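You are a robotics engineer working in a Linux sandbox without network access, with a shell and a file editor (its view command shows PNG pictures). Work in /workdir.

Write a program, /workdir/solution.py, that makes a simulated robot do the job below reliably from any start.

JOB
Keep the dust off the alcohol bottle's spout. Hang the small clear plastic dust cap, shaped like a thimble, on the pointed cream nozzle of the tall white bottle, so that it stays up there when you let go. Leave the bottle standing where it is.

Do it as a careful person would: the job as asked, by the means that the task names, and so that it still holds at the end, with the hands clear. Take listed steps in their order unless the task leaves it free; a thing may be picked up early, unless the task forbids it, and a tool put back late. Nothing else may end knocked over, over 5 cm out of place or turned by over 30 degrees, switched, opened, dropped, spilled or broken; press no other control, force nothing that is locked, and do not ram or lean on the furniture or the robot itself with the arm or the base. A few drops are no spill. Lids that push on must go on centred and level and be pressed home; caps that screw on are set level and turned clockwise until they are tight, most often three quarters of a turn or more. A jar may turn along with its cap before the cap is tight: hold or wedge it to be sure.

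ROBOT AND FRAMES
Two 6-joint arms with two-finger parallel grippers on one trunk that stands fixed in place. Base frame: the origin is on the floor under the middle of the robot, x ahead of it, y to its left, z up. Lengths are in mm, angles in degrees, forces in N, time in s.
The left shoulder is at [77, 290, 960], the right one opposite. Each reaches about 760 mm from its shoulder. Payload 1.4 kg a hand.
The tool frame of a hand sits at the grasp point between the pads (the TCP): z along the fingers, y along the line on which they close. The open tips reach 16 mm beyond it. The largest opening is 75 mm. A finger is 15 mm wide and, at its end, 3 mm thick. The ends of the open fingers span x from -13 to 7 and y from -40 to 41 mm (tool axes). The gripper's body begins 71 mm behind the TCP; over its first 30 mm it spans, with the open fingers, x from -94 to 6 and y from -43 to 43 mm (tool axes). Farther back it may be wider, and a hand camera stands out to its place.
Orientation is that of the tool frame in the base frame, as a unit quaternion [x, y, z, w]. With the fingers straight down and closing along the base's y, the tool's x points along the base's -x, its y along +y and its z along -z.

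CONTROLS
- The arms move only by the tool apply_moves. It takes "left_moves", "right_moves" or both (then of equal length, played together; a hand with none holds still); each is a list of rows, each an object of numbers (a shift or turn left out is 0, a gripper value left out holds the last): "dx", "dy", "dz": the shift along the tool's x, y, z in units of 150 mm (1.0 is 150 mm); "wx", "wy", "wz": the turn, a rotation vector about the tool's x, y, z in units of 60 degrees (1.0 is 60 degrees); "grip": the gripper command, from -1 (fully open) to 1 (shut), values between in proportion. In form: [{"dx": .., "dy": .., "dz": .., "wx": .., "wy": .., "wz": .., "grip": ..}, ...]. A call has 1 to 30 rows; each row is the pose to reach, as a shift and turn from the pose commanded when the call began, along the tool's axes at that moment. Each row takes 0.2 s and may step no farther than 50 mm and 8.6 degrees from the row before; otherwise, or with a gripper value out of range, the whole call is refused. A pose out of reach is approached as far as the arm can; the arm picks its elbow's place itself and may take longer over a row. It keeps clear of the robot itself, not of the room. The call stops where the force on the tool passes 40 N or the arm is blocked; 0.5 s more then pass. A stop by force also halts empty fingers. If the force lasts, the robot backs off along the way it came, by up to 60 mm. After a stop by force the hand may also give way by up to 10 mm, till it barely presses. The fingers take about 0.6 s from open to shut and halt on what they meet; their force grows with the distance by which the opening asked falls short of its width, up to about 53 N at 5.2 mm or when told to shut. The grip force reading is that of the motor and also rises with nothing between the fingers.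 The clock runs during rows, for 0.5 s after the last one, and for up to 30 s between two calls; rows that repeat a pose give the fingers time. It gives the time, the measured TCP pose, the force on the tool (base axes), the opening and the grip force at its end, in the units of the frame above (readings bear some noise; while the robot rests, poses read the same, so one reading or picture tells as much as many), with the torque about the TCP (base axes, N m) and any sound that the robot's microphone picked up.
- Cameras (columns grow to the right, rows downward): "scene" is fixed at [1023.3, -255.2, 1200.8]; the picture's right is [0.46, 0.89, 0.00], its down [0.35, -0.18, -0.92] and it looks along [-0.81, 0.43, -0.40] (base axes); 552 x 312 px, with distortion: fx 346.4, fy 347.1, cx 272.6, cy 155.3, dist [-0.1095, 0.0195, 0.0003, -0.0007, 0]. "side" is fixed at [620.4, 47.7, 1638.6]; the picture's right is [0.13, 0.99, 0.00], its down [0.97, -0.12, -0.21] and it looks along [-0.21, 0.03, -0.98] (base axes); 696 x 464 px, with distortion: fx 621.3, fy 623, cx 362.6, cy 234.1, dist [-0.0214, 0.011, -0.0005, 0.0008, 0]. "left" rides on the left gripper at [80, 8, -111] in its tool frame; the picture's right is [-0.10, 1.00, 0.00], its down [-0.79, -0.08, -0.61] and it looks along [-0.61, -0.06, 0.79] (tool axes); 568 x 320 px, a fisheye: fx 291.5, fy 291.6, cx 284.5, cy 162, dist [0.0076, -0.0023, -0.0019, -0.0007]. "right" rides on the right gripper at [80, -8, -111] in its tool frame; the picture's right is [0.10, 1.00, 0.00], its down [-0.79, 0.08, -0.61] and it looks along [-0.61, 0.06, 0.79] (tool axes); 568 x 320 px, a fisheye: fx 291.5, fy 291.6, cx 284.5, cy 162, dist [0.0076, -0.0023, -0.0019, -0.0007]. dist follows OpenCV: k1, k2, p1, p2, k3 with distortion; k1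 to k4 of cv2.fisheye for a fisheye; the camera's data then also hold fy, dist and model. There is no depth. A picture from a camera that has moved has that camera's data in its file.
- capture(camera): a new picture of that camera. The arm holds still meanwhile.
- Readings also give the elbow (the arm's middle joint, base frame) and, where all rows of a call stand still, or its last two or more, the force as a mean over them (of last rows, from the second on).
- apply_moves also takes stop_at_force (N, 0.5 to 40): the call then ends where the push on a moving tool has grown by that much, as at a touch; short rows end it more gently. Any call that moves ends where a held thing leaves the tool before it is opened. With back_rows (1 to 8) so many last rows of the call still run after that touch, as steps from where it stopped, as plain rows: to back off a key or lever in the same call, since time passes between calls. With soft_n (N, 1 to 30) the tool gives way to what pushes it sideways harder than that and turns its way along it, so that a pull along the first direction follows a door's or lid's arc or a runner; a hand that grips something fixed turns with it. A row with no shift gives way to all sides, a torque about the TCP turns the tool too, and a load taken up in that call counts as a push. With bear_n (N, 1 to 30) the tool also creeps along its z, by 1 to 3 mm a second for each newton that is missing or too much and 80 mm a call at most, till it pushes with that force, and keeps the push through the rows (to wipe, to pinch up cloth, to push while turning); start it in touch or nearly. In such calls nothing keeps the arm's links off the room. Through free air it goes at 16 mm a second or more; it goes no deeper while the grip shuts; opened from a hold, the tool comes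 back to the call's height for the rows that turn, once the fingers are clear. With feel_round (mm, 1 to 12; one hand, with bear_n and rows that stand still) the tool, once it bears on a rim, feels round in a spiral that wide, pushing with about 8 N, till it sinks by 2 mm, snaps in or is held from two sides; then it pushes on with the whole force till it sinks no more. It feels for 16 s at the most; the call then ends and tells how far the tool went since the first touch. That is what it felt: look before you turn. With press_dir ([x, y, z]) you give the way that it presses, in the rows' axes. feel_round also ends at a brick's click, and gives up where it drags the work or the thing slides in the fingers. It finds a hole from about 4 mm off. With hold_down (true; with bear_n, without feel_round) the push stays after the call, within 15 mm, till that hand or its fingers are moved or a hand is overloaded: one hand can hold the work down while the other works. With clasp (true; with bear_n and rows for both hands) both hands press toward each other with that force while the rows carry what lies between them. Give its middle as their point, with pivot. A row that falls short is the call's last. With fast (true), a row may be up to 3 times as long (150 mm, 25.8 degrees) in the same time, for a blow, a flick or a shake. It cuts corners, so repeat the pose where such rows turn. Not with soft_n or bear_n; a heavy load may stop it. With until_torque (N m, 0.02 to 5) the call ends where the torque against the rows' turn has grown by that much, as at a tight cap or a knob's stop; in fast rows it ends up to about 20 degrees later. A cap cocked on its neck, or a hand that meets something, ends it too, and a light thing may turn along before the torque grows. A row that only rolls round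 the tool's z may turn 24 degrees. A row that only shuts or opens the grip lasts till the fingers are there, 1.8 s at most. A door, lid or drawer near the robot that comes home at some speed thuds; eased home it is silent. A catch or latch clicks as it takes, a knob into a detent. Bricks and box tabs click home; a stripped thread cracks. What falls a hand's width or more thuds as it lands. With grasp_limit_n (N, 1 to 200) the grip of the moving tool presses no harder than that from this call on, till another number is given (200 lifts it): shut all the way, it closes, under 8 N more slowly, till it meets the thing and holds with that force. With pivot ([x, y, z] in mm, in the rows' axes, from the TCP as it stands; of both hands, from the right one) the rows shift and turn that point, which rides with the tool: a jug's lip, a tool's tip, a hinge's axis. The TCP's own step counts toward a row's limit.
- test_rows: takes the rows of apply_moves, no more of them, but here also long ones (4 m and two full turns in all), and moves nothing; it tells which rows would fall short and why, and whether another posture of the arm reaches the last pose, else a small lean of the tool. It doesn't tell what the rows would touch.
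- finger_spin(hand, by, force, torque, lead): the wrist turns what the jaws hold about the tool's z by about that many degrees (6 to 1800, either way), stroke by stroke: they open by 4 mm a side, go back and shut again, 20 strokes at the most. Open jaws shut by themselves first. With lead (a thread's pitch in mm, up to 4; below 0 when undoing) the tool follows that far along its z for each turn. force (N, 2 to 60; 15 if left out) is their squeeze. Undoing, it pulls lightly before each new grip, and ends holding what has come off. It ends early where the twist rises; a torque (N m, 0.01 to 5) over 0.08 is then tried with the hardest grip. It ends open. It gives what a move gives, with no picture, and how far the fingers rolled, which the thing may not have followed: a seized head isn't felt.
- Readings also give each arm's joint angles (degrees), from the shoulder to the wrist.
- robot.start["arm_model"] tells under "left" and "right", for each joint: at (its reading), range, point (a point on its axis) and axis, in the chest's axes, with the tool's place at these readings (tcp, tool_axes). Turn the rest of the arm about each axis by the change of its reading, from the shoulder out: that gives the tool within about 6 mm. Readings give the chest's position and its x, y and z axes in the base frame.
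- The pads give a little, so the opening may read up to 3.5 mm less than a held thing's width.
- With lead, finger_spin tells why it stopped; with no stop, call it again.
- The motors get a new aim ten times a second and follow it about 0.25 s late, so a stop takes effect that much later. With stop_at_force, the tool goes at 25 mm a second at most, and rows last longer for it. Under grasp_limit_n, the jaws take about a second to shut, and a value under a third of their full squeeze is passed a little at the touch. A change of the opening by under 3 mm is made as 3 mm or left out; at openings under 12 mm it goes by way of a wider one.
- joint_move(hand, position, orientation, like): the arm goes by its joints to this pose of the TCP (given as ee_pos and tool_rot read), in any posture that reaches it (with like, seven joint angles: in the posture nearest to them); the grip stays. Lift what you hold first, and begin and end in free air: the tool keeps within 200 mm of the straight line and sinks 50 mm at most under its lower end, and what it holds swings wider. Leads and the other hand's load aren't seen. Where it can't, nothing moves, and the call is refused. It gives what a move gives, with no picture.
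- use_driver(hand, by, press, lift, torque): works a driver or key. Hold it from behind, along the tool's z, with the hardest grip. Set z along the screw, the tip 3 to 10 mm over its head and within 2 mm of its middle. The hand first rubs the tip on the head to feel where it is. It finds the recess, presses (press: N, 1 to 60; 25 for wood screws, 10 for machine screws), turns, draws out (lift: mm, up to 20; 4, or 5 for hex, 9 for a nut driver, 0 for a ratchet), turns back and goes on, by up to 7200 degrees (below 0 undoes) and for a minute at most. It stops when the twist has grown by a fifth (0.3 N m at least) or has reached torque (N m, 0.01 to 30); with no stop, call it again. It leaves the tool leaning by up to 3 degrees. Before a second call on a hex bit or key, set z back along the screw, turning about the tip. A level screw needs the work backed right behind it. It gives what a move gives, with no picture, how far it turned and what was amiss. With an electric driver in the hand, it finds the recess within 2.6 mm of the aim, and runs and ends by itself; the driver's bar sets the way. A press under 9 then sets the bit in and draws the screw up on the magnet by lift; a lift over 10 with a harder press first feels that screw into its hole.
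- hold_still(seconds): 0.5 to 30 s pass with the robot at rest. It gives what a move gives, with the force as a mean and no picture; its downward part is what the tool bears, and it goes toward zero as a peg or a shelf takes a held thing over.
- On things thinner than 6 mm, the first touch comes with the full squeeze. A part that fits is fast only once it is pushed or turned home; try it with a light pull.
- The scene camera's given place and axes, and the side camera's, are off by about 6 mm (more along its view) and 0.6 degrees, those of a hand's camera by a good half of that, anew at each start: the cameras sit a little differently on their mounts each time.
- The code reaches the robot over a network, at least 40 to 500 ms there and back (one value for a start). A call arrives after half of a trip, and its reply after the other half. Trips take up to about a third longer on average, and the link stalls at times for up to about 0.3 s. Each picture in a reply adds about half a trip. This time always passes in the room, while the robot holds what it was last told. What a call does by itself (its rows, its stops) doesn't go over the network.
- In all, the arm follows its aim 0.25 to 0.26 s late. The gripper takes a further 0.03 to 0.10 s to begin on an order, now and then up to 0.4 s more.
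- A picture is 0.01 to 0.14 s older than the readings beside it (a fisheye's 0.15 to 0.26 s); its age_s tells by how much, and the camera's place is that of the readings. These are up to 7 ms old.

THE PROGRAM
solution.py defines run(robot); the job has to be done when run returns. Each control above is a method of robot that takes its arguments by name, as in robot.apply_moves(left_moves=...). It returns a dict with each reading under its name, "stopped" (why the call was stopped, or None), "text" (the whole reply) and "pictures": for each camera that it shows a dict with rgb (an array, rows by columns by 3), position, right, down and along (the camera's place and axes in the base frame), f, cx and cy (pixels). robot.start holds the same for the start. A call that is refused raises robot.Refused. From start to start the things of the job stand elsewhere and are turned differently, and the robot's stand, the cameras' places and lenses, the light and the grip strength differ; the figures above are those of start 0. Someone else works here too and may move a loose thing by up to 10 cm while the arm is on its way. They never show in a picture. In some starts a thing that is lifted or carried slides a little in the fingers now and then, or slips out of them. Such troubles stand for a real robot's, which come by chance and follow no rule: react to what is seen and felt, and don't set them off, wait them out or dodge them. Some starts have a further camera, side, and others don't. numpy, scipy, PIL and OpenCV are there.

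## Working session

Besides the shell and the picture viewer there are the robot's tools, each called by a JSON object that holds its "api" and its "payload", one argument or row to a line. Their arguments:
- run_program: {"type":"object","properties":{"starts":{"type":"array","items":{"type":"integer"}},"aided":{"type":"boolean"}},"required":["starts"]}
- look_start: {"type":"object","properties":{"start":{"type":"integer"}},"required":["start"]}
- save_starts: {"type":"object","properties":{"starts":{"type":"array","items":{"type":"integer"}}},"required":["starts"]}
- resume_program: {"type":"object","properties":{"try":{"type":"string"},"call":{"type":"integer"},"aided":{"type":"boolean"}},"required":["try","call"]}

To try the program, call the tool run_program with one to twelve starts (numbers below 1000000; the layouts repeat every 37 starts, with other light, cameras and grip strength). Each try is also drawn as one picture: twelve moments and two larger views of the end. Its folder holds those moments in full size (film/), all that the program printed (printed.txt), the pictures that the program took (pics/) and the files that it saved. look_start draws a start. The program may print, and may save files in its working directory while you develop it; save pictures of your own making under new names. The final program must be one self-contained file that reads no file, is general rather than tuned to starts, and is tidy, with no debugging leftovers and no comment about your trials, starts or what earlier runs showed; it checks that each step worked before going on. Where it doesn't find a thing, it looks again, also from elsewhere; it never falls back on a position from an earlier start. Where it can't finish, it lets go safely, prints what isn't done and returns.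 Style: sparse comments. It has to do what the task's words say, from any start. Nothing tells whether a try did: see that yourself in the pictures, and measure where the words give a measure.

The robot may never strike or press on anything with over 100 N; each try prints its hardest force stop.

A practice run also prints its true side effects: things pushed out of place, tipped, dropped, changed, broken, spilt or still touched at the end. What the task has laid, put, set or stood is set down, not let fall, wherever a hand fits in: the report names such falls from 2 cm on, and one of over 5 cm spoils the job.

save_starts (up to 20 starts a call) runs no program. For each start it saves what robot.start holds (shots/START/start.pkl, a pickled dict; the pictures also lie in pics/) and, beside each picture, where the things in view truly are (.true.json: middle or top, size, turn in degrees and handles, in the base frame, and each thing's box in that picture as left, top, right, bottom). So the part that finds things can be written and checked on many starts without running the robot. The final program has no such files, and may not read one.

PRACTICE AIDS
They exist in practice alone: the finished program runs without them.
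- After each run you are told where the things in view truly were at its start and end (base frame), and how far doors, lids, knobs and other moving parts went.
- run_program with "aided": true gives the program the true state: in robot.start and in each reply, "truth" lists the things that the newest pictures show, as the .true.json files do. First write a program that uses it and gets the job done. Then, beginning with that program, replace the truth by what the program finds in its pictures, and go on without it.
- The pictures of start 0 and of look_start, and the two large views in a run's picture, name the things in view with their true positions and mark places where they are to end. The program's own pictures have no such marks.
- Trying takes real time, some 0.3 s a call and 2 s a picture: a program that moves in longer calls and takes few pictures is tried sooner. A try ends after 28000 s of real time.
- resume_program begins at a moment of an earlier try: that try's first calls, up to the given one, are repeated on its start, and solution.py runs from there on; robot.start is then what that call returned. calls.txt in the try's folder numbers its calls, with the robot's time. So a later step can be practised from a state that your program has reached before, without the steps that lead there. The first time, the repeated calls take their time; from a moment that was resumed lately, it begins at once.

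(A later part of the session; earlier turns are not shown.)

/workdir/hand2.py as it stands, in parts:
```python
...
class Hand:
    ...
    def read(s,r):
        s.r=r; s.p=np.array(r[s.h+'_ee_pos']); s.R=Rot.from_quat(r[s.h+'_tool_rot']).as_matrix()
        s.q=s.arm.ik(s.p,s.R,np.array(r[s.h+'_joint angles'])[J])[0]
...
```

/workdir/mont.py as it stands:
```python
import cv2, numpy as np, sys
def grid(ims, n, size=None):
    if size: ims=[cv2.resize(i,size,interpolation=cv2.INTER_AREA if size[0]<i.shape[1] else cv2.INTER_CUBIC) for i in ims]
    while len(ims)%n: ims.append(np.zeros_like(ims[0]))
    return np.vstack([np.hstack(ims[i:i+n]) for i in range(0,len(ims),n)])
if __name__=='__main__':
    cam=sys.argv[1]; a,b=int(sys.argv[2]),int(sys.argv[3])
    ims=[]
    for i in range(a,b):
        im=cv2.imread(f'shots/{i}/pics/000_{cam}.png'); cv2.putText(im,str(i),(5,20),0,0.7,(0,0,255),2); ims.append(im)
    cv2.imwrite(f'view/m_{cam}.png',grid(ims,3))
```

View /workdir/view/a.png

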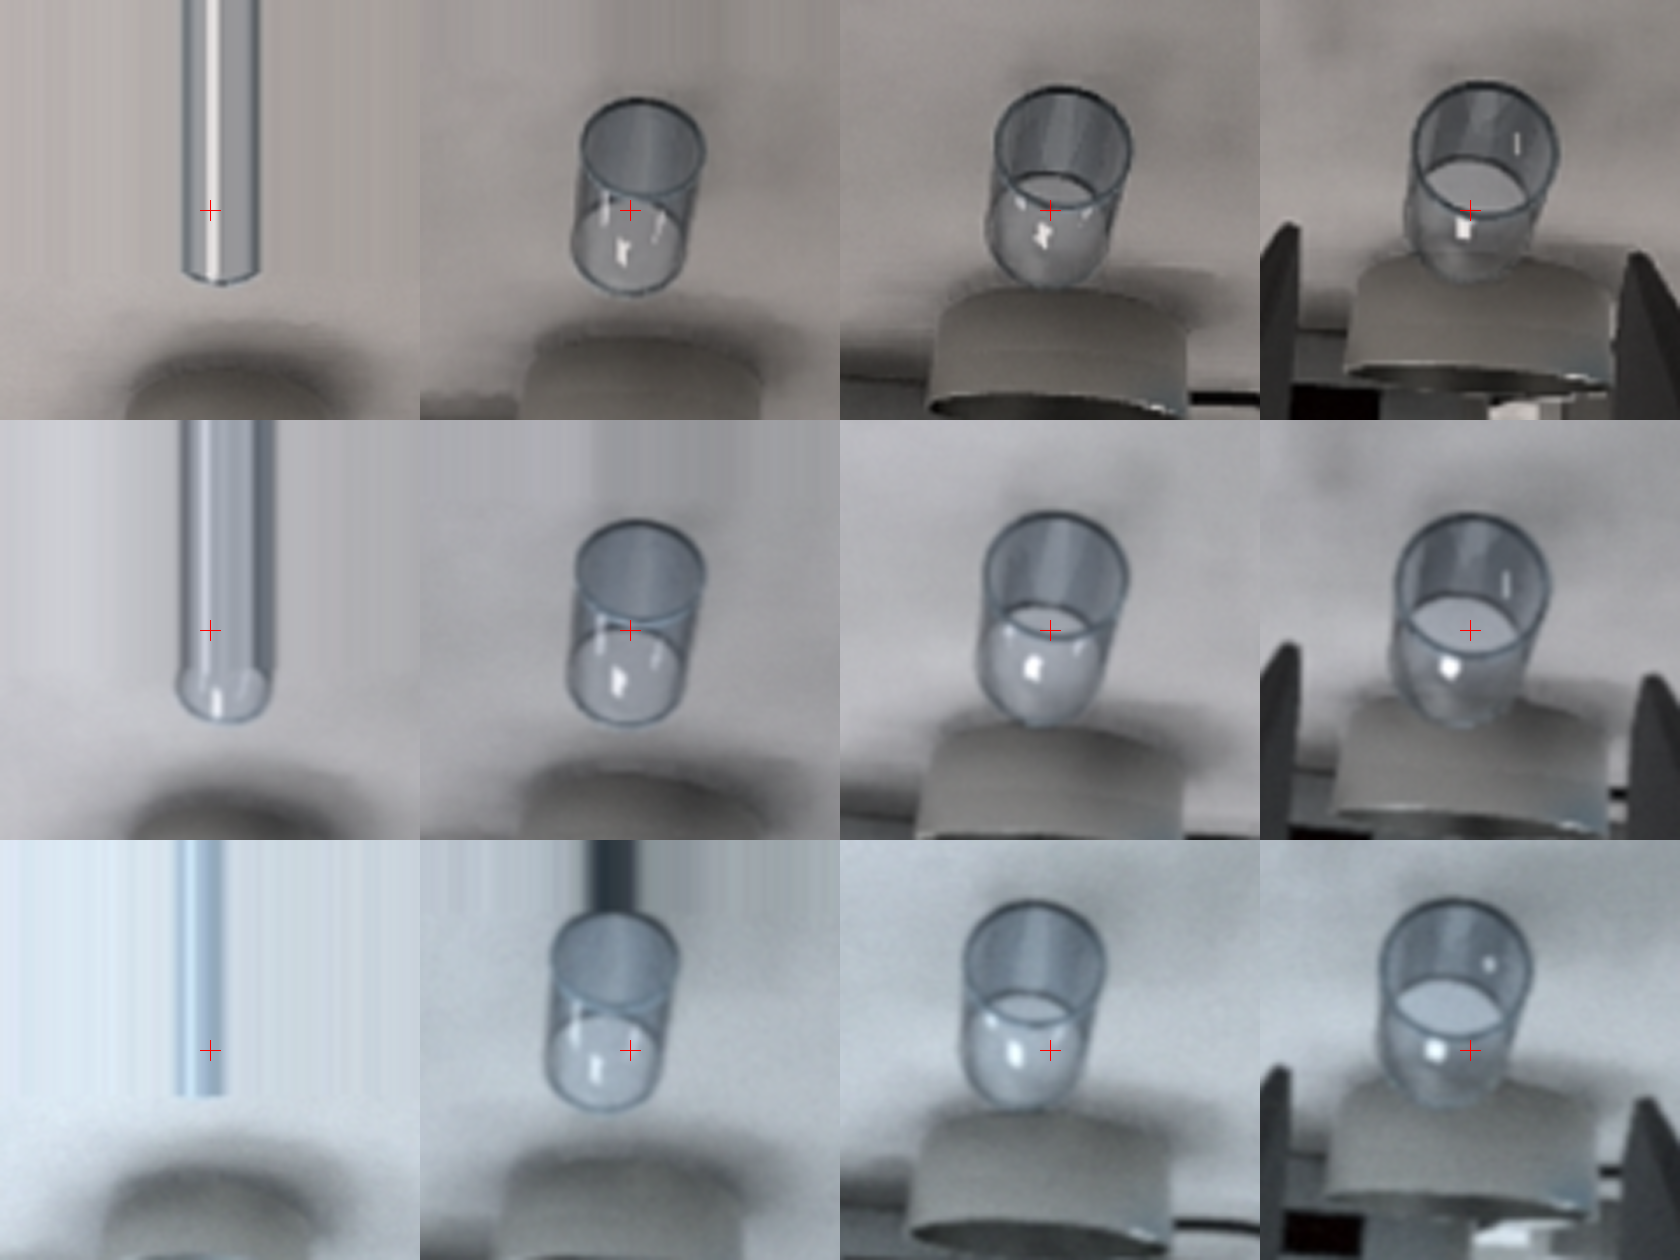

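```bash
cd /workdir; mkdir -p src; cat > src/10_arm.py <<'E'
# ---------------------------------------------------------------- kinematics

def unit(v):
    return v / np.linalg.norm(v, axis=-1, keepdims=True)


def turn(vector_deg):
    return Rotation.from_rotvec(vector_deg, degrees=True).as_matrix()


def level(heading):
    h = np.radians(heading)
    return np.stack([np.cos(h), np.sin(h), 0 * h], -1)


def heading_of(v):
    return np.degrees(np.arctan2(v[..., 1], v[..., 0]))


def wrap(deg):
    return (deg + 180) % 360 - 180


def attitude(heading, tilt):
    """Tool axes with level jaws and the fingers swung from straight down toward the heading."""
    heading, tilt = np.broadcast_arrays(np.asarray(heading, float), np.radians(tilt))
    s, c = np.sin(tilt)[..., None], np.cos(tilt)[..., None]
    ahead = level(heading)
    return np.stack([-c * ahead - s * UP, level(heading + 90), s * ahead - c * UP], -1)


class Arm:
    """Kinematics of one arm: a base turn, three parallel pitch joints, wrist yaw and roll."""

    def __init__(self, start, side):
        model = start["arm_model"][side]
        chest, origin = np.array(start["chest axes"]).T, np.array(start["chest position"])
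        self.at = np.array(model["at"])[JOINTS]
        self.limits = np.array(model["range"])[JOINTS]
        self.points = np.array(model["point"])[JOINTS] @ chest.T + origin
        self.axes = unit(np.array(model["axis"])[JOINTS] @ chest.T)
        self.tcp = chest @ model["tcp"] + origin
        self.tool = Rotation.from_matrix(chest @ np.array(model["tool_axes"]).T).as_matrix()
        self.base = self.points[0] * [1, 1, 0]
        wrist = self.points[5] + self.axes[5] * ((self.points[4] - self.points[5]) @ self.axes[5])
        self.wrist = (wrist - self.tcp) @ self.tool
        self.heading = heading_of(wrist - self.base)
        chain = np.vstack([self.points[1:4], wrist]) - self.base
        chain = chain @ level(self.heading) - 1j * chain[:, 2]
        self.shoulder, self.links = chain[0], np.diff(chain)
        self.yaw, self.roll = self._wrist_angles(self.heading, self.tool)[1:]

    @staticmethod
    def _wrist_angles(heading, R):
        normal, z = level(heading + 90), R[..., 2]
        pitch = np.sum(z * level(heading), -1) - 1j * z[..., 2]
        yaw = np.degrees(np.arcsin(np.clip(np.sum(z * normal, -1), -1, 1)))
        roll = np.degrees(np.arctan2(np.sum(R[..., 0] * normal, -1), np.sum(R[..., 1] * normal, -1)))
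        return pitch / np.abs(pitch), yaw, roll

    def joints(self, p, R):
        """Joint angles for tool poses, and how many degrees each stays inside the limits."""
        w = p + R @ self.wrist - self.base
        heading = heading_of(w)
        pitch, yaw, roll = self._wrist_angles(heading, R)
        l1, l2, l3 = np.abs(self.links)
        span = np.hypot(w[..., 0], w[..., 1]) - 1j * w[..., 2] - l3 * pitch - self.shoulder
        bend = np.arccos(np.clip((np.abs(span) ** 2 - l1 ** 2 - l2 ** 2) / (2 * l1 * l2), -1, 1))
        upper = span / (l1 + l2 * np.exp(1j * bend))
        swing = [np.angle(a / b, deg=True) for a, b in zip((upper, upper * np.exp(1j * bend), pitch), self.links)]
        yaw_sign = np.sign(np.cross(self.axes[4], self.tool[:, 2]) @ self.axes[1])
        q = self.at + wrap(np.stack([
            np.sign(self.axes[0, 2]) * (heading - self.heading),
            swing[0], swing[1] - swing[0], swing[2] - swing[1],
            yaw_sign * (yaw - self.yaw),
            np.sign(self.axes[5] @ self.tool[:, 2]) * (roll - self.roll)], -1))
        q[..., 5] = wrap(q[..., 5])
        room = np.minimum(q - self.limits[:, 0], self.limits[:, 1] - q).min(-1)
        return q, np.minimum(room, np.degrees(bend) - 12)

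    def pose(self, q):
        p, R = self.tcp, self.tool
        for j in range(5, -1, -1):
            r = turn(self.axes[j] * (q[j] - self.at[j]))
            p, R = self.points[j] + r @ (p - self.points[j]), r @ R
        return p, R
E
cat > src/00_head.py <<'E'
"""Hang the clear dust cap on the nozzle of the alcohol bottle."""
import cv2
import numpy as np
from scipy import ndimage, optimize
from scipy.spatial.transform import Rotation

UP = np.array([0.0, 0.0, 1.0])
JOINTS = [0, 1, 3, 4, 5, 6]


E
cat > t_arm.py <<'E'
import pickle
exec(open('src/00_head.py').read()+open('src/10_arm.py').read())
np.set_printoptions(precision=2,suppress=True,linewidth=200)
rng=np.random.default_rng(0)
for s in (0,11,30):
  st=pickle.load(open(f'shots/{s}/start.pkl','rb'))
  for h in ('left','right'):
    a=Arm(st,h); E=[]
    for i in range(200):
        q=rng.uniform([-40,10,25,-80,20,-115],[60,80,120,80,160,115])
        p,R=a.pose(q); q2,m=a.joints(p,R); E.append(np.r_[np.abs(q2-q),np.linalg.norm(a.pose(q2)[0]-p)])
    print(s,h,np.percentile(E,90,axis=0),np.max(E,axis=0))
a=Arm(st,'right'); L=Arm(st,'left')
H=np.arange(-180,180,5.)
for tilt in (-30,-38,-45):
  print('tilt',tilt)
  for x in (440,480,520,560,600):
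    row=[]
    for y in (-250,-150,-100,-50,0):
        q,m=a.joints(np.array([x,y,778.]),attitude(H,tilt))
        neg=H<0
        row.append(f'{H[neg][m[neg].argmax()]:.0f}:{m[neg].max():.0f} {H[~neg][m[~neg].argmax()]:.0f}:{m[~neg].max():.0f}')
    print(x,' | '.join(row))
for tilt in (45,50,55,60):
    r=np.arange(400,800,2.)
    for z in (780,895,940):
        q,m=a.joints(np.stack([60+r,-300+0*r,z+0*r],-1),attitude(0*r,tilt)); print(tilt,z,r[m>3].max(),end='; ')
    print()
E
python3 t_arm.py
```

```text
0 left [0.   0.01 0.03 0.04 0.   0.   0.07] [0.   0.03 0.06 0.06 0.   0.01 0.08]
0 right [0.   0.03 0.06 0.08 0.   0.   0.16] [0.   0.07 0.14 0.13 0.   0.01 0.16]
11 left [0.   0.02 0.05 0.08 0.   0.01 0.17] [0.   0.06 0.13 0.12 0.   0.01 0.17]
11 right [0.   0.02 0.04 0.05 0.   0.01 0.1 ] [0.01 0.04 0.09 0.08 0.   0.01 0.11]
30 left [0.   0.01 0.03 0.04 0.   0.01 0.07] [0.   0.03 0.06 0.06 0.01 0.02 0.08]
30 right [0.   0.03 0.05 0.08 0.   0.01 0.15] [0.01 0.06 0.12 0.12 0.01 0.04 0.15]
tilt -30
440 -85:44 100:44 | -75:40 115:41 | -70:38 125:38 | -65:36 130:37 | -60:33 140:31
480 -90:39 100:38 | -75:36 115:37 | -75:33 125:34 | -70:32 130:33 | -70:26 140:27
520 -90:35 105:35 | -80:32 120:31 | -80:29 125:31 | -75:25 135:24 | -75:16 145:17
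560 -95:31 105:29 | -90:24 120:26 | -85:22 130:22 | -85:17 140:15 | -90:6 150:8
600 -105:19 115:20 | -100:13 130:14 | -95:11 135:9 | -95:3 145:5 | -100:-5 160:-7
tilt -38
440 -90:44 105:44 | -75:42 120:42 | -70:40 125:39 | -65:37 135:35 | -65:32 140:34
480 -90:40 105:41 | -80:38 120:37 | -75:36 125:37 | -70:34 130:31 | -70:28 140:29
520 -95:36 105:36 | -85:32 120:34 | -80:31 125:32 | -75:24 135:26 | -75:17 145:18
560 -95:30 110:30 | -90:26 120:24 | -85:22 130:24 | -85:19 140:16 | -85:12 150:8
600 -105:21 115:21 | -95:15 130:15 | -95:13 135:14 | -95:7 145:6 | -95:1 155:-2
tilt -45
440 -90:43 105:43 | -80:41 120:41 | -75:38 130:39 | -70:36 135:38 | -65:34 140:35
480 -95:40 105:39 | -80:38 120:39 | -75:36 125:34 | -70:32 135:33 | -70:30 140:29
520 -95:38 110:35 | -85:35 120:35 | -80:33 125:30 | -80:25 135:28 | -80:17 145:19
560 -100:30 110:32 | -90:28 125:26 | -85:21 130:25 | -85:19 140:17 | -85:12 145:8
600 -105:22 115:23 | -95:16 130:15 | -95:13 135:14 | -95:6 145:6 | -95:-1 155:-3
45 780 670.0; 45 895 652.0; 45 940 636.0; 
50 780 686.0; 50 895 672.0; 50 940 658.0; 
55 780 702.0; 55 895 690.0; 55 940 678.0; 
60 780 716.0; 60 895 708.0; 60 940 698.0; 
```

```bash
cd /workdir; cat > src/20_hand.py <<'E'


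# ---------------------------------------------------------------- motion

# A fading shake of the command frees the joints from their friction, so they rest on the aim.
SHAKE = np.outer([1.6, -1.5, 1.4, -1.3, 1.2, -1.1, 1.0, -0.9, 0.8, -0.7, 0.5, 0],
                 [0.35, 1.0, -0.8, -0.55, 0.5, 0.35])
FULL_OPENING = 75.0


class Trouble(Exception):
    """A step did not work out."""


class Hand:
    def __init__(self, robot, side):
        self.robot, self.side = robot, side
        self.arm = Arm(robot.start, side)
        self._read(robot.start)
        self.aim = self.p, self.R
        self.sag = np.zeros(3)

    def _read(self, reply):
        self.p = np.array(reply[self.side + "_ee_pos"])
        self.R = Rotation.from_quat(reply[self.side + "_tool_rot"]).as_matrix()
        self.q = np.array(reply[self.side + "_joint angles"])[JOINTS]
        self.width = reply[self.side + "_width"]

    def play(self, poses, opening=None, **options):
        path = [self.aim]
        for p, R in poses:
            p0, R0 = path[-1]
            w = Rotation.from_matrix(R @ R0.T).as_rotvec(degrees=True)
            n = int(max(np.linalg.norm(p - p0) / 48, np.linalg.norm(w) / 8.2)) + 1
            path += [(p0 + (p - p0) * k / n, turn(w * k / n) @ R0) for k in range(1, n + 1)]
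        for first in range(1, len(path), 30):
            p0, R0 = self.aim
            rows = []
            for p, R in path[first:first + 30]:
                step = np.r_[(p - p0) @ R0 / 150, Rotation.from_matrix(R0.T @ R).as_rotvec(degrees=True) / 60]
                rows.append(dict(zip(("dx", "dy", "dz", "wx", "wy", "wz"), step.tolist())))
                if opening is not None:
                    rows[-1]["grip"] = float(1 - 2 * opening / FULL_OPENING)
            reply = self.robot.apply_moves(**{self.side + "_moves": rows}, **options)
            self._read(reply)
            self.aim = p, R
            if reply["stopped"]:
                self.aim = self.p, self.R
                raise Trouble(f"the {self.side} hand stopped: {reply['stopped']}")

    def grip(self, opening, rows=4, **options):
        self.play([self.aim] * rows, opening, **options)

    def _line(self, p, R, step):
        p0, R0 = self.aim
        w = Rotation.from_matrix(R @ R0.T).as_rotvec(degrees=True)
        n = int(max(np.linalg.norm(p - p0) / step, np.linalg.norm(w) / 5)) + 1
        return [(p0 + (p - p0) * k / n, turn(w * k / n) @ R0) for k in range(1, n + 1)]

    def move(self, p, R=None, step=20, opening=None):
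        self.play(self._line(p + self.sag, self.aim[1] if R is None else R, step), opening)

    def settle(self, p, R, tolerance=2.0, step=12, opening=None):
        """Go straight to a pose and come to rest on it precisely."""
        for _ in range(3):
            q = self.arm.joints(p + self.sag, R)[0]
            self.play(self._line(p + self.sag, R, step) + [self.arm.pose(q + dq) for dq in SHAKE], opening)
            miss = p - self.p
            self.sag = np.clip(self.sag + 0.6 * miss, -8, 8)
            if np.linalg.norm(miss) < tolerance:
                break

    def swing(self, p, R, opening=None):
        """Go to a pose by turning the joints evenly."""
        q0, q1 = self.arm.joints(*self.aim)[0], self.arm.joints(p + self.sag, R)[0]
        n = int(max(np.abs(q1 - q0).max() / 7, np.linalg.norm(p - self.aim[0]) / 28)) + 2
        ease = (1 - np.cos(np.linspace(0, np.pi, n + 1)[1:])) / 4 + np.linspace(0, 0.5, n + 1)[1:]
        self.play([self.arm.pose(q0 + (q1 - q0) * k) for k in ease], opening)
E
cat > exp4.py <<'E'

import pickle
PICS=[]
def run(robot):
    np.set_printoptions(precision=1,suppress=True,linewidth=200)
    st=robot.start
    T={t['name']:t for t in st['truth']}
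    cap=np.array(T['clear dust cap']['centre']); bot=np.array(T['alcohol bottle cap']['centre'])
    hands={s:Hand(robot,s) for s in ('left','right')}
    H=hands['right']
    def pic(tag,cam=None):
        cam=cam or H.side
        r=robot.capture(camera=cam)
        t=[t for t in r['truth'] if t['name']=='clear dust cap']
        PICS.append((tag,cam,r['pictures'][cam],r.get('truth'),H.p,H.R,H.width))
        pickle.dump(PICS,open('log.pkl','wb'))
        print(tag,H.p,H.width,t and (t[0]['centre'],t[0]['tilt']))
        return t and np.array(t[0]['centre'])
    R=attitude(0,45)
    H.swing(cap+[-60,0,110],attitude(0,30)); pic('look')
    H.settle(cap+[-16,0,45],R,opening=48); c=pic('mid')
    cap=c
    H.settle(cap+[-11,0,22],R); pic('near')
    H.settle(cap+[-11,0,9],R); pic('at')
    H.grip(0,6,grasp_limit_n=12); pic('shut')
    H.move(cap+[-20,0,70]); pic('lifted')
    spot=np.array([min(cap[0]-50,540),cap[1]-15,750.])
    hs=np.arange(-120,-40,5.); q,m=H.arm.joints(spot+[0,0,28],attitude(hs,-38)); R=attitude(hs[m.argmax()],-38)
    H.swing(spot+[0,0,80],R); pic('turned'); pic('turned','scene')
    H.settle(spot+[0,0,40],R); pic('above')
    H.move(spot+[0,0,16],step=4); pic('down'); pic('down','scene')
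    H.grip(48); pic('open')
    H.move(H.p-25*R[:,2]+[0,0,45]); cap=pic('back'); pic('back','scene')
    H.move(H.p+[0,0,40])
    use='right' if np.linalg.norm((bot-H.arm.base)[:2])<640 else 'left'
    if use=='left':
        H.swing(np.array([300,-330,1000.]),attitude(0,10)); H=hands['left']
    hd=heading_of(cap-H.arm.base); R=attitude(hd,50)
    G=np.array([0,0,8.])
    top=np.r_[cap[:2],774]
    H.swing(top-60*level(hd)+[0,0,120],attitude(hd,35),opening=48); pic('look2')
    H.settle(top-30*level(hd)+[0,0,45]-R@G,R); pic('mid2')
    H.settle(top-25*level(hd)+[0,0,5]-R@G,R); pic('near2')
    H.settle(top-R@G,R); pic('at2')
    H.grip(0,6,grasp_limit_n=12); pic('shut2')
    H.move(H.p+[0,0,60]); pic('lifted2')
    hd=heading_of(bot-H.arm.base); R=attitude(hd,52)
    tip=np.r_[bot[:2],888]
    H.move(np.r_[H.p[:2]-30*level(hd)[:2],925])
    H.swing(tip-70*level(hd)+[0,0,25]-R@G,R); pic('far3')
    H.settle(tip-35*level(hd)+[0,0,30]-R@G,R); pic('mid3')
    H.settle(tip+[0,0,34]-R@G,R); pic('over3'); pic('over3','scene')
    H.settle(tip+[0,0,18]-R@G,R); pic('in3')
    H.move(tip+[0,0,-3]-R@G,step=4); pic('down3')
    H.grip(48); pic('open3')
    H.move(H.p-50*level(hd)+[0,0,15]); pic('back3'); pic('back3','scene')
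E
cat src/00_head.py src/10_arm.py src/20_hand.py exp4.py > solution.py
```

```text
(no output)
```

{"api": "run_program", "payload": {
  "starts": [1,6],
  "aided": true
}}

```text
start 1: the program crashed; ended at 53 s after 31 calls; force stops 0; side effects: none; picture: runs/007_start1/film.png
truly, at the start (base frame, mm): clear dust cap middle [587.0, -70.0, 761.0], turned -90.0 degrees; alcohol bottle cap middle [579.0, 52.0, 868.0], turned 9.0 degrees; stencil case middle [512.0, 200.0, 754.0], turned -90.0 degrees; alcohol bottle middle [579.0, 52.0, 806.0], turned 9.0 degrees; plastic pry pick middle [545.0, 200.0, 753.0], turned -90.0 degrees; grey screwdriver middle [528.0, 293.0, 761.0], turned 125.0 degrees; flux syringe cap middle [529.0, 260.0, 762.0], turned 118.0 degrees; earpiece speaker middle [554.0, 248.0, 754.0], turned -89.0 degrees; flux syringe middle [562.0, 278.0, 762.0], turned 118.0 degrees
truly, at the end (base frame, mm): 
truly, parts that move: plate temperature dial turns from 0 (shut) to 270 (open) degrees: 0 at the start, 0 to 0 on the way, 0 at the end; preheating plate switch turns from 0 (shut) to 44 (open) degrees: -0 at the start, -0 to -0 on the way, -0 at the end
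look [522.5 -65.8 875.3] 74.9 ([587.0, -70.0, 761.0], 89)
mid [571.9 -71.  804.7] 47.9 ([587.0, -70.0, 761.0], 89)
near [576.1 -69.2 782.1] 47.9 ([587.0, -70.0, 761.0], 89)
at [576.4 -69.2 770.1] 47.9 ([587.0, -70.0, 761.0], 89)
shut [576.4 -69.3 770.2] 20.5 ([587.0, -70.0, 761.0], 89)
lifted [568.2 -70.9 824.4] 20.5 ([579.0, -71.0, 814.0], 89)
turned [537.9 -83.2 834. ] 20.5 ([537.0, -76.0, 822.0], 172)
turned [537.9 -83.2 834. ] 20.5 ([537.0, -76.0, 822.0], 172)
above [537.8 -83.3 789.5] 20.5 ([537.0, -79.0, 777.0], 172)
down [538.8 -84.2 779.6] 20.5 ([537.0, -78.0, 768.0], 173)
down [538.8 -84.2 779.6] 20.5 ([537.0, -78.0, 768.0], 173)
open [538.  -84.  780.2] 48.6 []
back [537.5 -98.5 835.7] 48.6 []
back [537.5 -98.5 835.7] 48.6 []
Traceback (most recent call last):
  File "solution.py", line 212, in run
    hd=heading_of(cap-H.arm.base); R=attitude(hd,50)
                  ~~~^~~~~~~~~~~
ValueError: operands could not be broadcast together with shapes (0,) (3,)

start 6: the program ran to its end; ended at 101 s after 61 calls; force stops 0; side effects: none; picture: runs/007_start6/film.png
truly, at the start (base frame, mm): clear dust cap middle [587.0, -70.0, 761.0], turned -90.0 degrees; alcohol bottle cap middle [622.0, 123.0, 868.0], turned 94.0 degrees; stencil case middle [512.0, 200.0, 754.0], turned -90.0 degrees; grey screwdriver middle [528.0, 293.0, 761.0], turned 125.0 degrees; flux syringe cap middle [529.0, 260.0, 762.0], turned 118.0 degrees; plastic pry pick middle [545.0, 200.0, 753.0], turned -90.0 degrees; earpiece speaker middle [554.0, 248.0, 754.0], turned -89.0 degrees; alcohol bottle middle [622.0, 123.0, 806.0], turned 94.0 degrees; flux syringe middle [562.0, 278.0, 762.0], turned 118.0 degrees; used wick piece middle [551.0, 336.0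, 753.0], turned -90.0 degrees; toothbrush middle [525.0, 367.0, 758.0], turned 129.0 degrees; phone battery middle [617.0, 220.0, 760.0], turned -91.0 degrees; opened phone middle [629.0, 218.0, 757.0], turned -91.0 degrees; flex cable middle [633.0, 289.0, 755.0], turned -90.0 degrees; steel spatula middle [608.0, 357.0, 755.0], turned 128.0 degrees; charging board middle [627.0, 314.0, 754.0], turned -90.0 degrees
truly, at the end (base frame, mm): clear dust cap middle [621.0, 123.0, 879.0], turned -146.0 degrees; alcohol bottle cap middle [622.0, 123.0, 868.0], turned 94.0 degrees; alcohol bottle middle [622.0, 123.0, 806.0], turned 94.0 degrees; plastic pry pick middle [545.0, 200.0, 753.0], turned -90.0 degrees; phone battery middle [617.0, 220.0, 760.0], turned -91.0 degrees; stencil case middle [512.0, 200.0, 754.0], turned -90.0 degrees; opened phone middle [629.0, 218.0, 757.0], turned -91.0 degrees; earpiece speaker middle [554.0, 248.0, 754.0], turned -89.0 degrees; flux syringe cap middle [529.0, 260.0, 762.0], turned 118.0 degrees; marker pen middle [703.0, 172.0, 757.0], turned -1.0 degrees; flux syringe middle [562.0, 278.0, 762.0], turned 118.0 degrees; grey screwdriver middle [528.0, 293.0, 761.0], turned 125.0 degrees; marker pen cap middle [703.0, 222.0, 757.0], turned -1.0 degrees; vibration motor middle [681.0, 257.0, 754.0], turned -90.0 degrees; flex cable middle [633.0, 289.0, 755.0], turned -90.0 degrees; purple screwdriver middle [721.0, 203.0, 757.0], turned 2.0 degrees
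truly, parts that move: plate temperature dial turns from 0 (shut) to 270 (open) degrees: 0 at the start, 0 to 0 on the way, 0 at the end; preheating plate switch turns from 0 (shut) to 44 (open) degrees: -0 at the start, -0 to -0 on the way, -0 at the end; tweezers arm turns from 0 (shut) to 3 (open) degrees: -0 at the start, -0 to -0 on the way, -0 at the end
look [523.1 -68.8 874.7] 75.0 ([587.0, -70.0, 761.0], 89)
mid [570.  -71.3 805. ] 47.9 ([587.0, -70.0, 761.0], 89)
near [576.1 -70.  782.5] 47.9 ([587.0, -70.0, 761.0], 89)
at [576.6 -69.7 770.2] 47.9 ([587.0, -70.0, 761.0], 89)
shut [576.5 -69.5 770.1] 20.7 ([588.0, -73.0, 761.0], 88)
lifted [567.1 -70.6 823.6] 20.4 ([579.0, -75.0, 815.0], 90)
turned [537.9 -83.9 833.3] 20.4 ([535.0, -80.0, 820.0], 170)
turned [537.9 -83.9 833.3] 20.4 ([535.0, -80.0, 820.0], 170)
above [535.  -85.8 787.1] 20.4 ([533.0, -83.0, 775.0], 171)
down [540.5 -84.3 780.3] 20.4 ([538.0, -82.0, 768.0], 171)
down [540.5 -84.3 780.3] 20.4 ([538.0, -82.0, 768.0], 171)
open [540.3 -84.1 776.7] 48.4 ([540.0, -84.0, 767.0], 180)
back [542.2 -97.3 834.7] 48.4 ([540.0, -84.0, 767.0], 180)
back [542.2 -97.3 834.7] 48.4 ([540.0, -84.0, 767.0], 180)
look2 [492.1 -43.8 898.3] 47.9 ([540.0, -84.0, 767.0], 180)
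mid2 [511.4 -62.3 823.3] 47.9 ([540.0, -84.0, 767.0], 180)
near2 [516.3 -64.6 785.2] 47.9 ([540.0, -84.0, 767.0], 180)
at2 [535.9 -80.7 779.7] 47.9 ([540.0, -84.0, 767.0], 180)
shut2 [535.8 -80.8 779.5] 21.0 ([542.0, -82.0, 767.0], 180)
lifted2 [533.1 -79.6 828.6] 21.0 ([539.0, -80.0, 816.0], 179)
far3 [550.1 146.9 913.2] 20.4 ([557.0, 144.0, 901.0], 177)
mid3 [582.6 135.7 922.3] 20.4 ([591.0, 134.0, 909.0], 177)
over3 [616.4 124.3 926.7] 20.4 ([624.0, 122.0, 914.0], 178)
over3 [616.4 124.3 926.7] 20.4 ([624.0, 122.0, 914.0], 178)
in3 [613.7 125.5 908. ] 20.4 ([621.0, 124.0, 895.0], 177)
down3 [618.3 124.8 900.8] 20.4 ([626.0, 122.0, 888.0], 178)
open3 [618.1 124.1 900.7] 48.4 ([621.0, 123.0, 879.0], 180)
back3 [572.3 138.5 915. ] 48.4 ([621.0, 123.0, 879.0], 180)
back3 [572.3 138.5 915. ] 48.4 ([621.0, 123.0, 879.0], 180)
```

View /workdir/runs/007_start1/film.png

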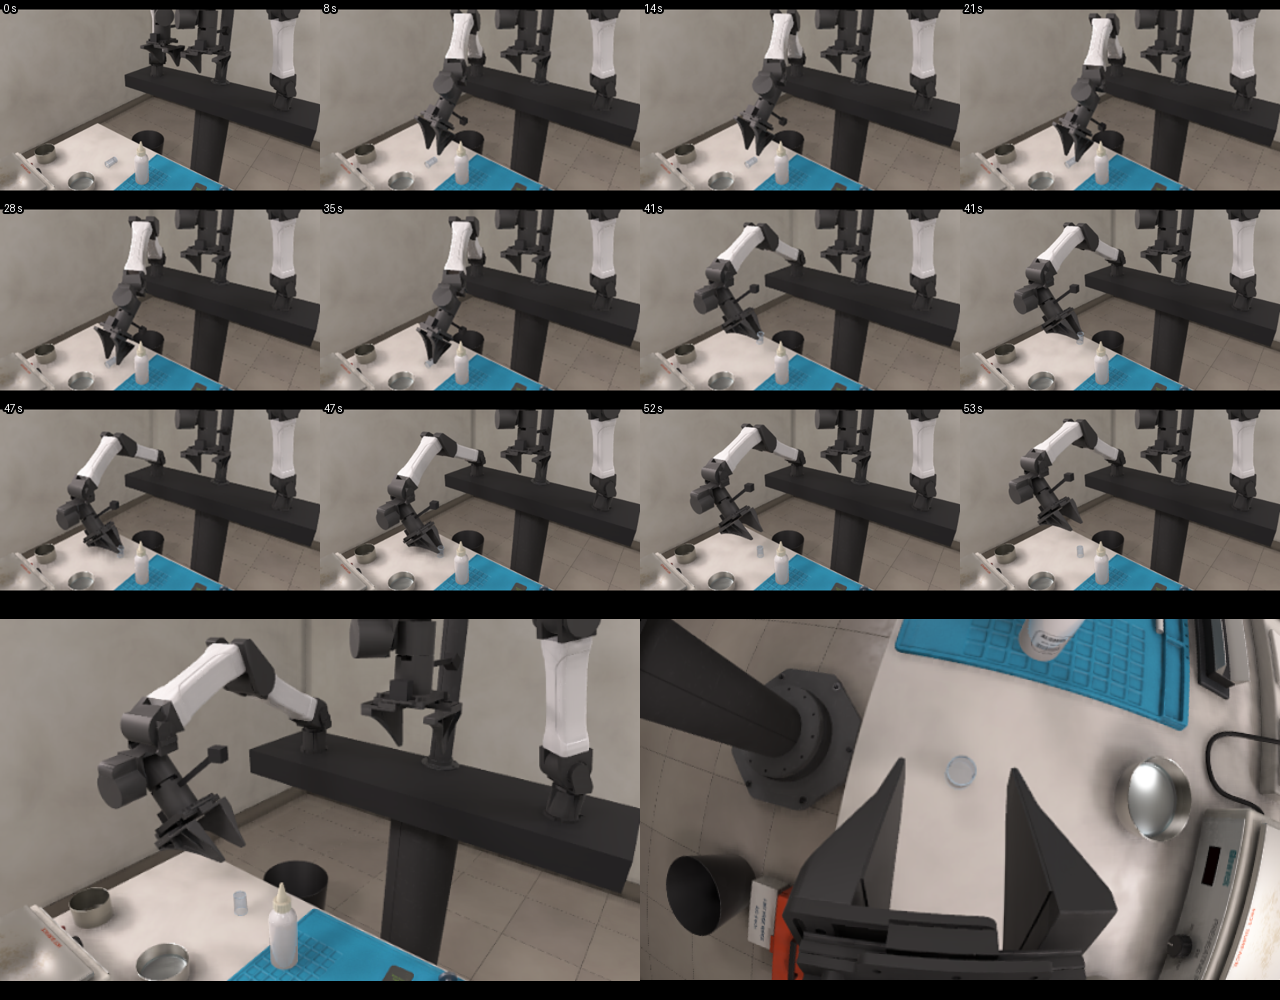

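```bash
cd /workdir; cat > show.py <<'E'
import pickle,cv2,numpy as np,sys
from mont import grid
P=pickle.load(open(sys.argv[1]+'/log.pkl','rb'))
tags=sys.argv[2].split(',') if len(sys.argv)>2 else None
ims=[]
for tag,cam,pic,tr,p,R,w in P:
    if tags and tag not in tags: continue
    im=pic['rgb'][:,:,::-1].copy()
    if cam in('left','right') and pic['down'][2]>0: im=im[::-1,::-1].copy()
    im=cv2.resize(im,(568,320)); cv2.putText(im,tag,(5,20),0,0.7,(0,0,255),2); ims.append(im)
cv2.imwrite('view/a.png',grid(ims,3))
E
python3 show.py runs/007_start6 look,shut,lifted,above,open,look2,mid2,near2,at2,shut2,far3,mid3,over3,down3,back3
```

```text
(no output)
```

View /workdir/view/a.png

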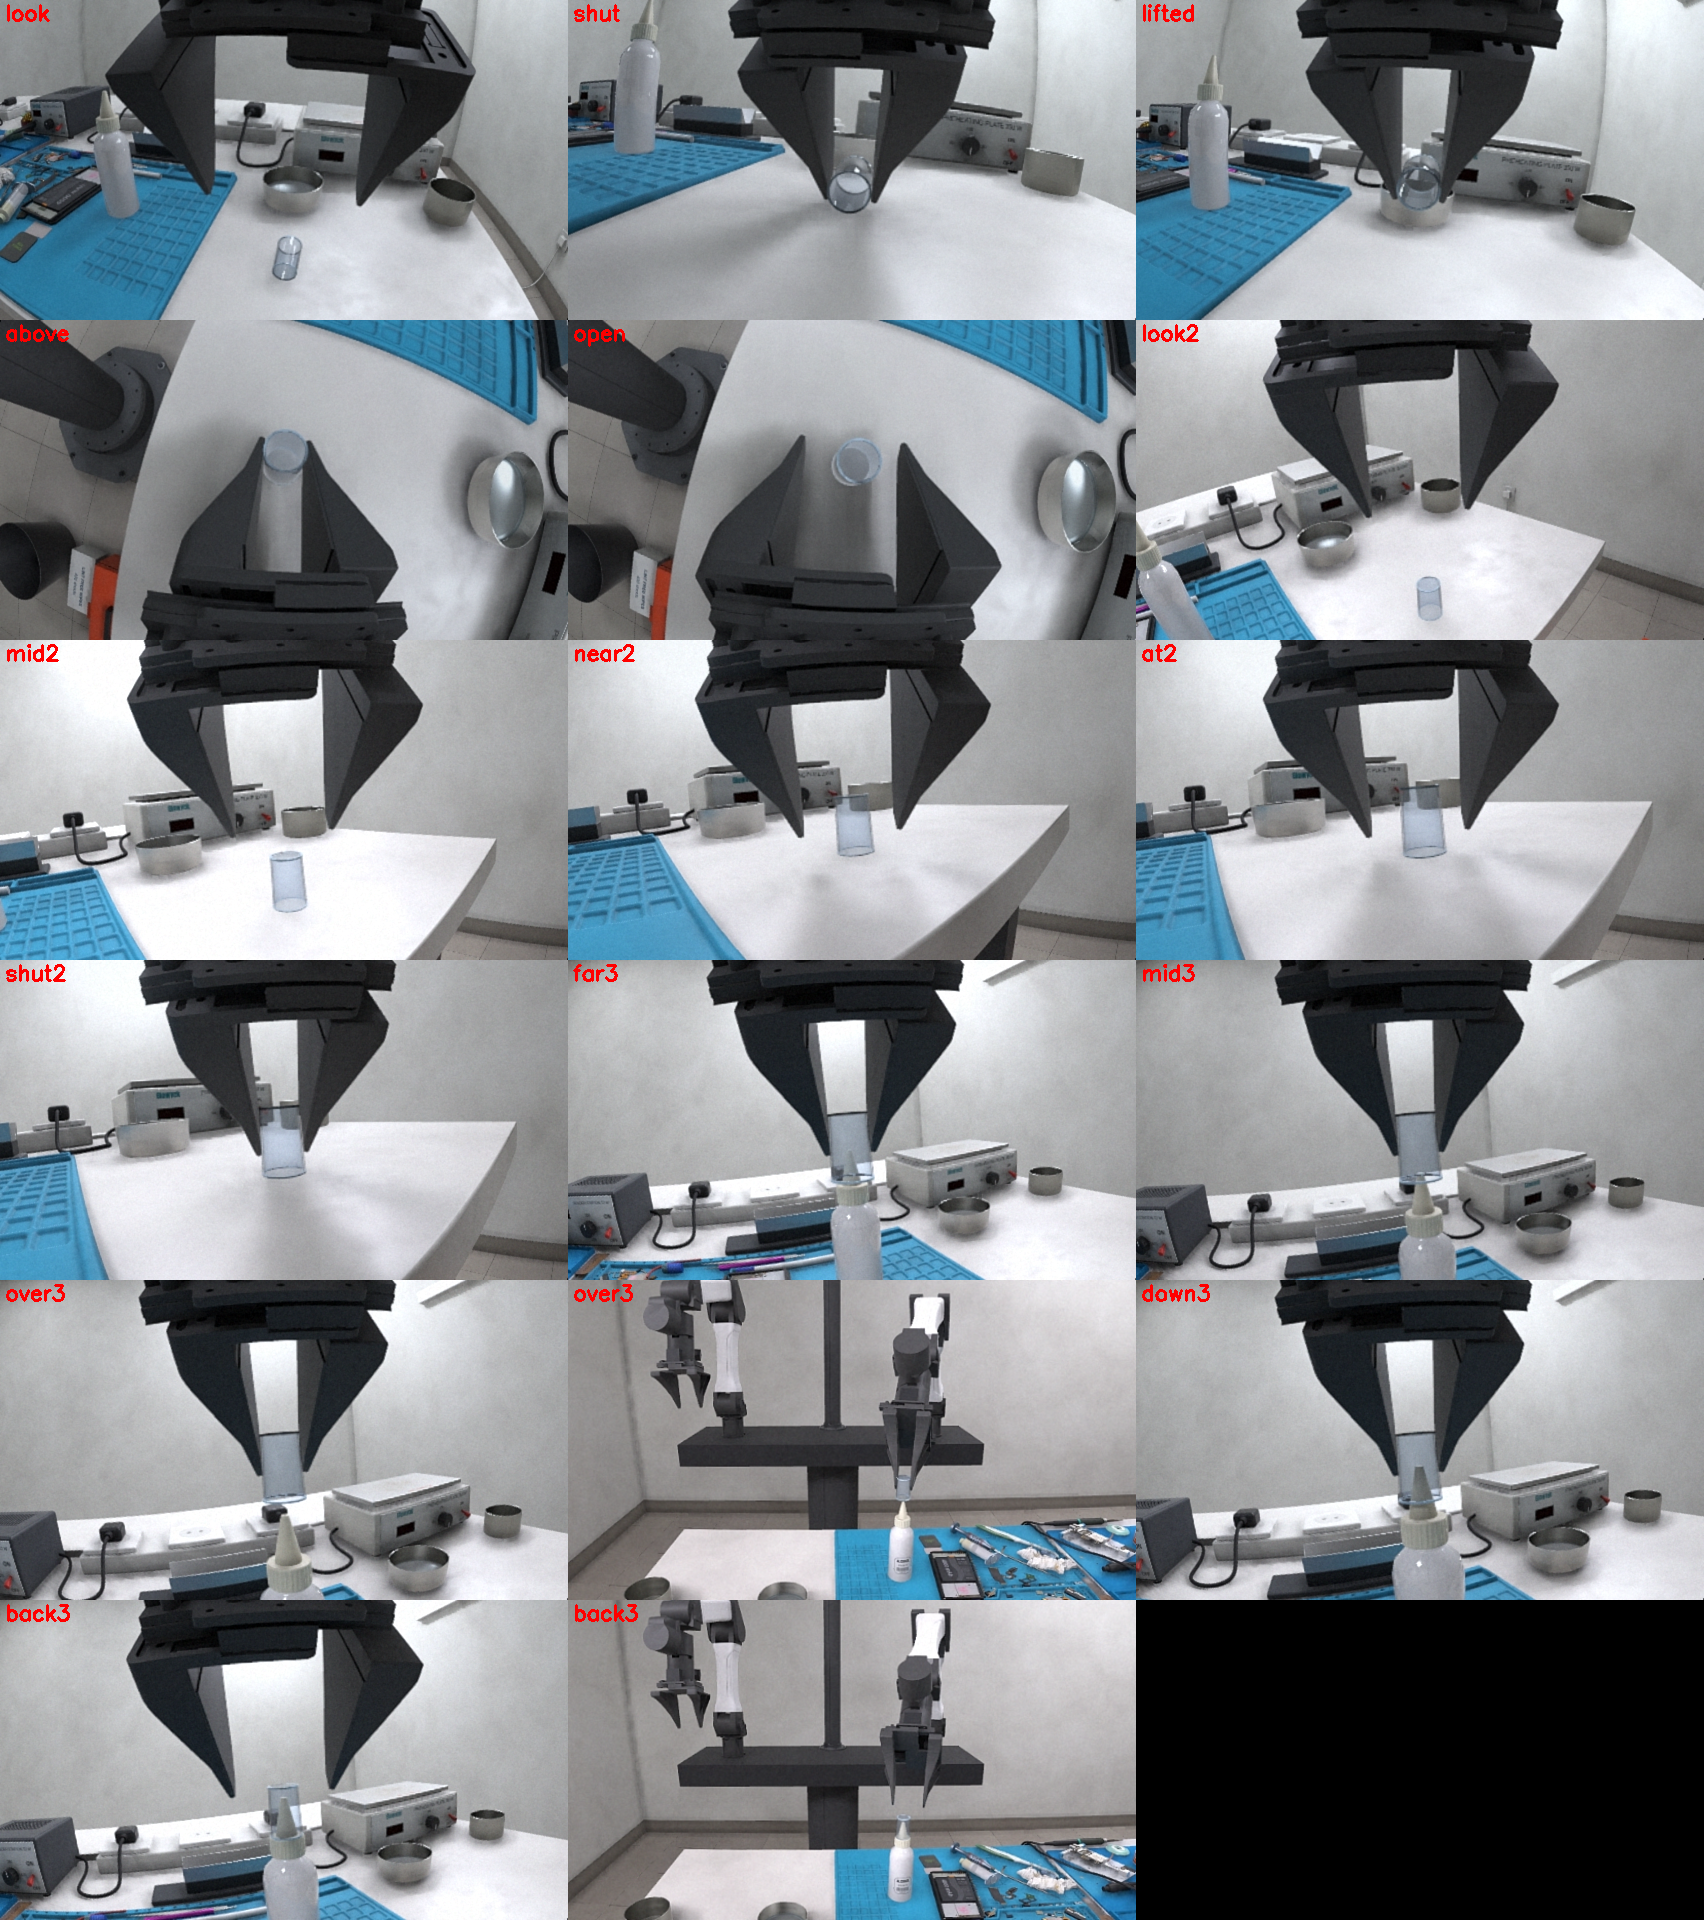

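```bash
cd /workdir; python3 -c "
import pickle,cv2,numpy as np
from mont import grid
P={(t[0],t[1]):t for t in pickle.load(open('runs/007_start6/log.pkl','rb'))}
ims=[]
for k,c in ((('in3','left'),(283,235)),(('back3','left'),(288,235)),(('over3','left'),(285,235))):
    im=P[k][2]['rgb'][::-1,::-1,::-1].copy()
    ims.append(cv2.resize(cv2.getRectSubPix(im,(90,170),c),None,fx=6,fy=6,interpolation=cv2.INTER_CUBIC))
cv2.imwrite('view/a.png',grid(ims,3))
"
```

```text
(no output)
```

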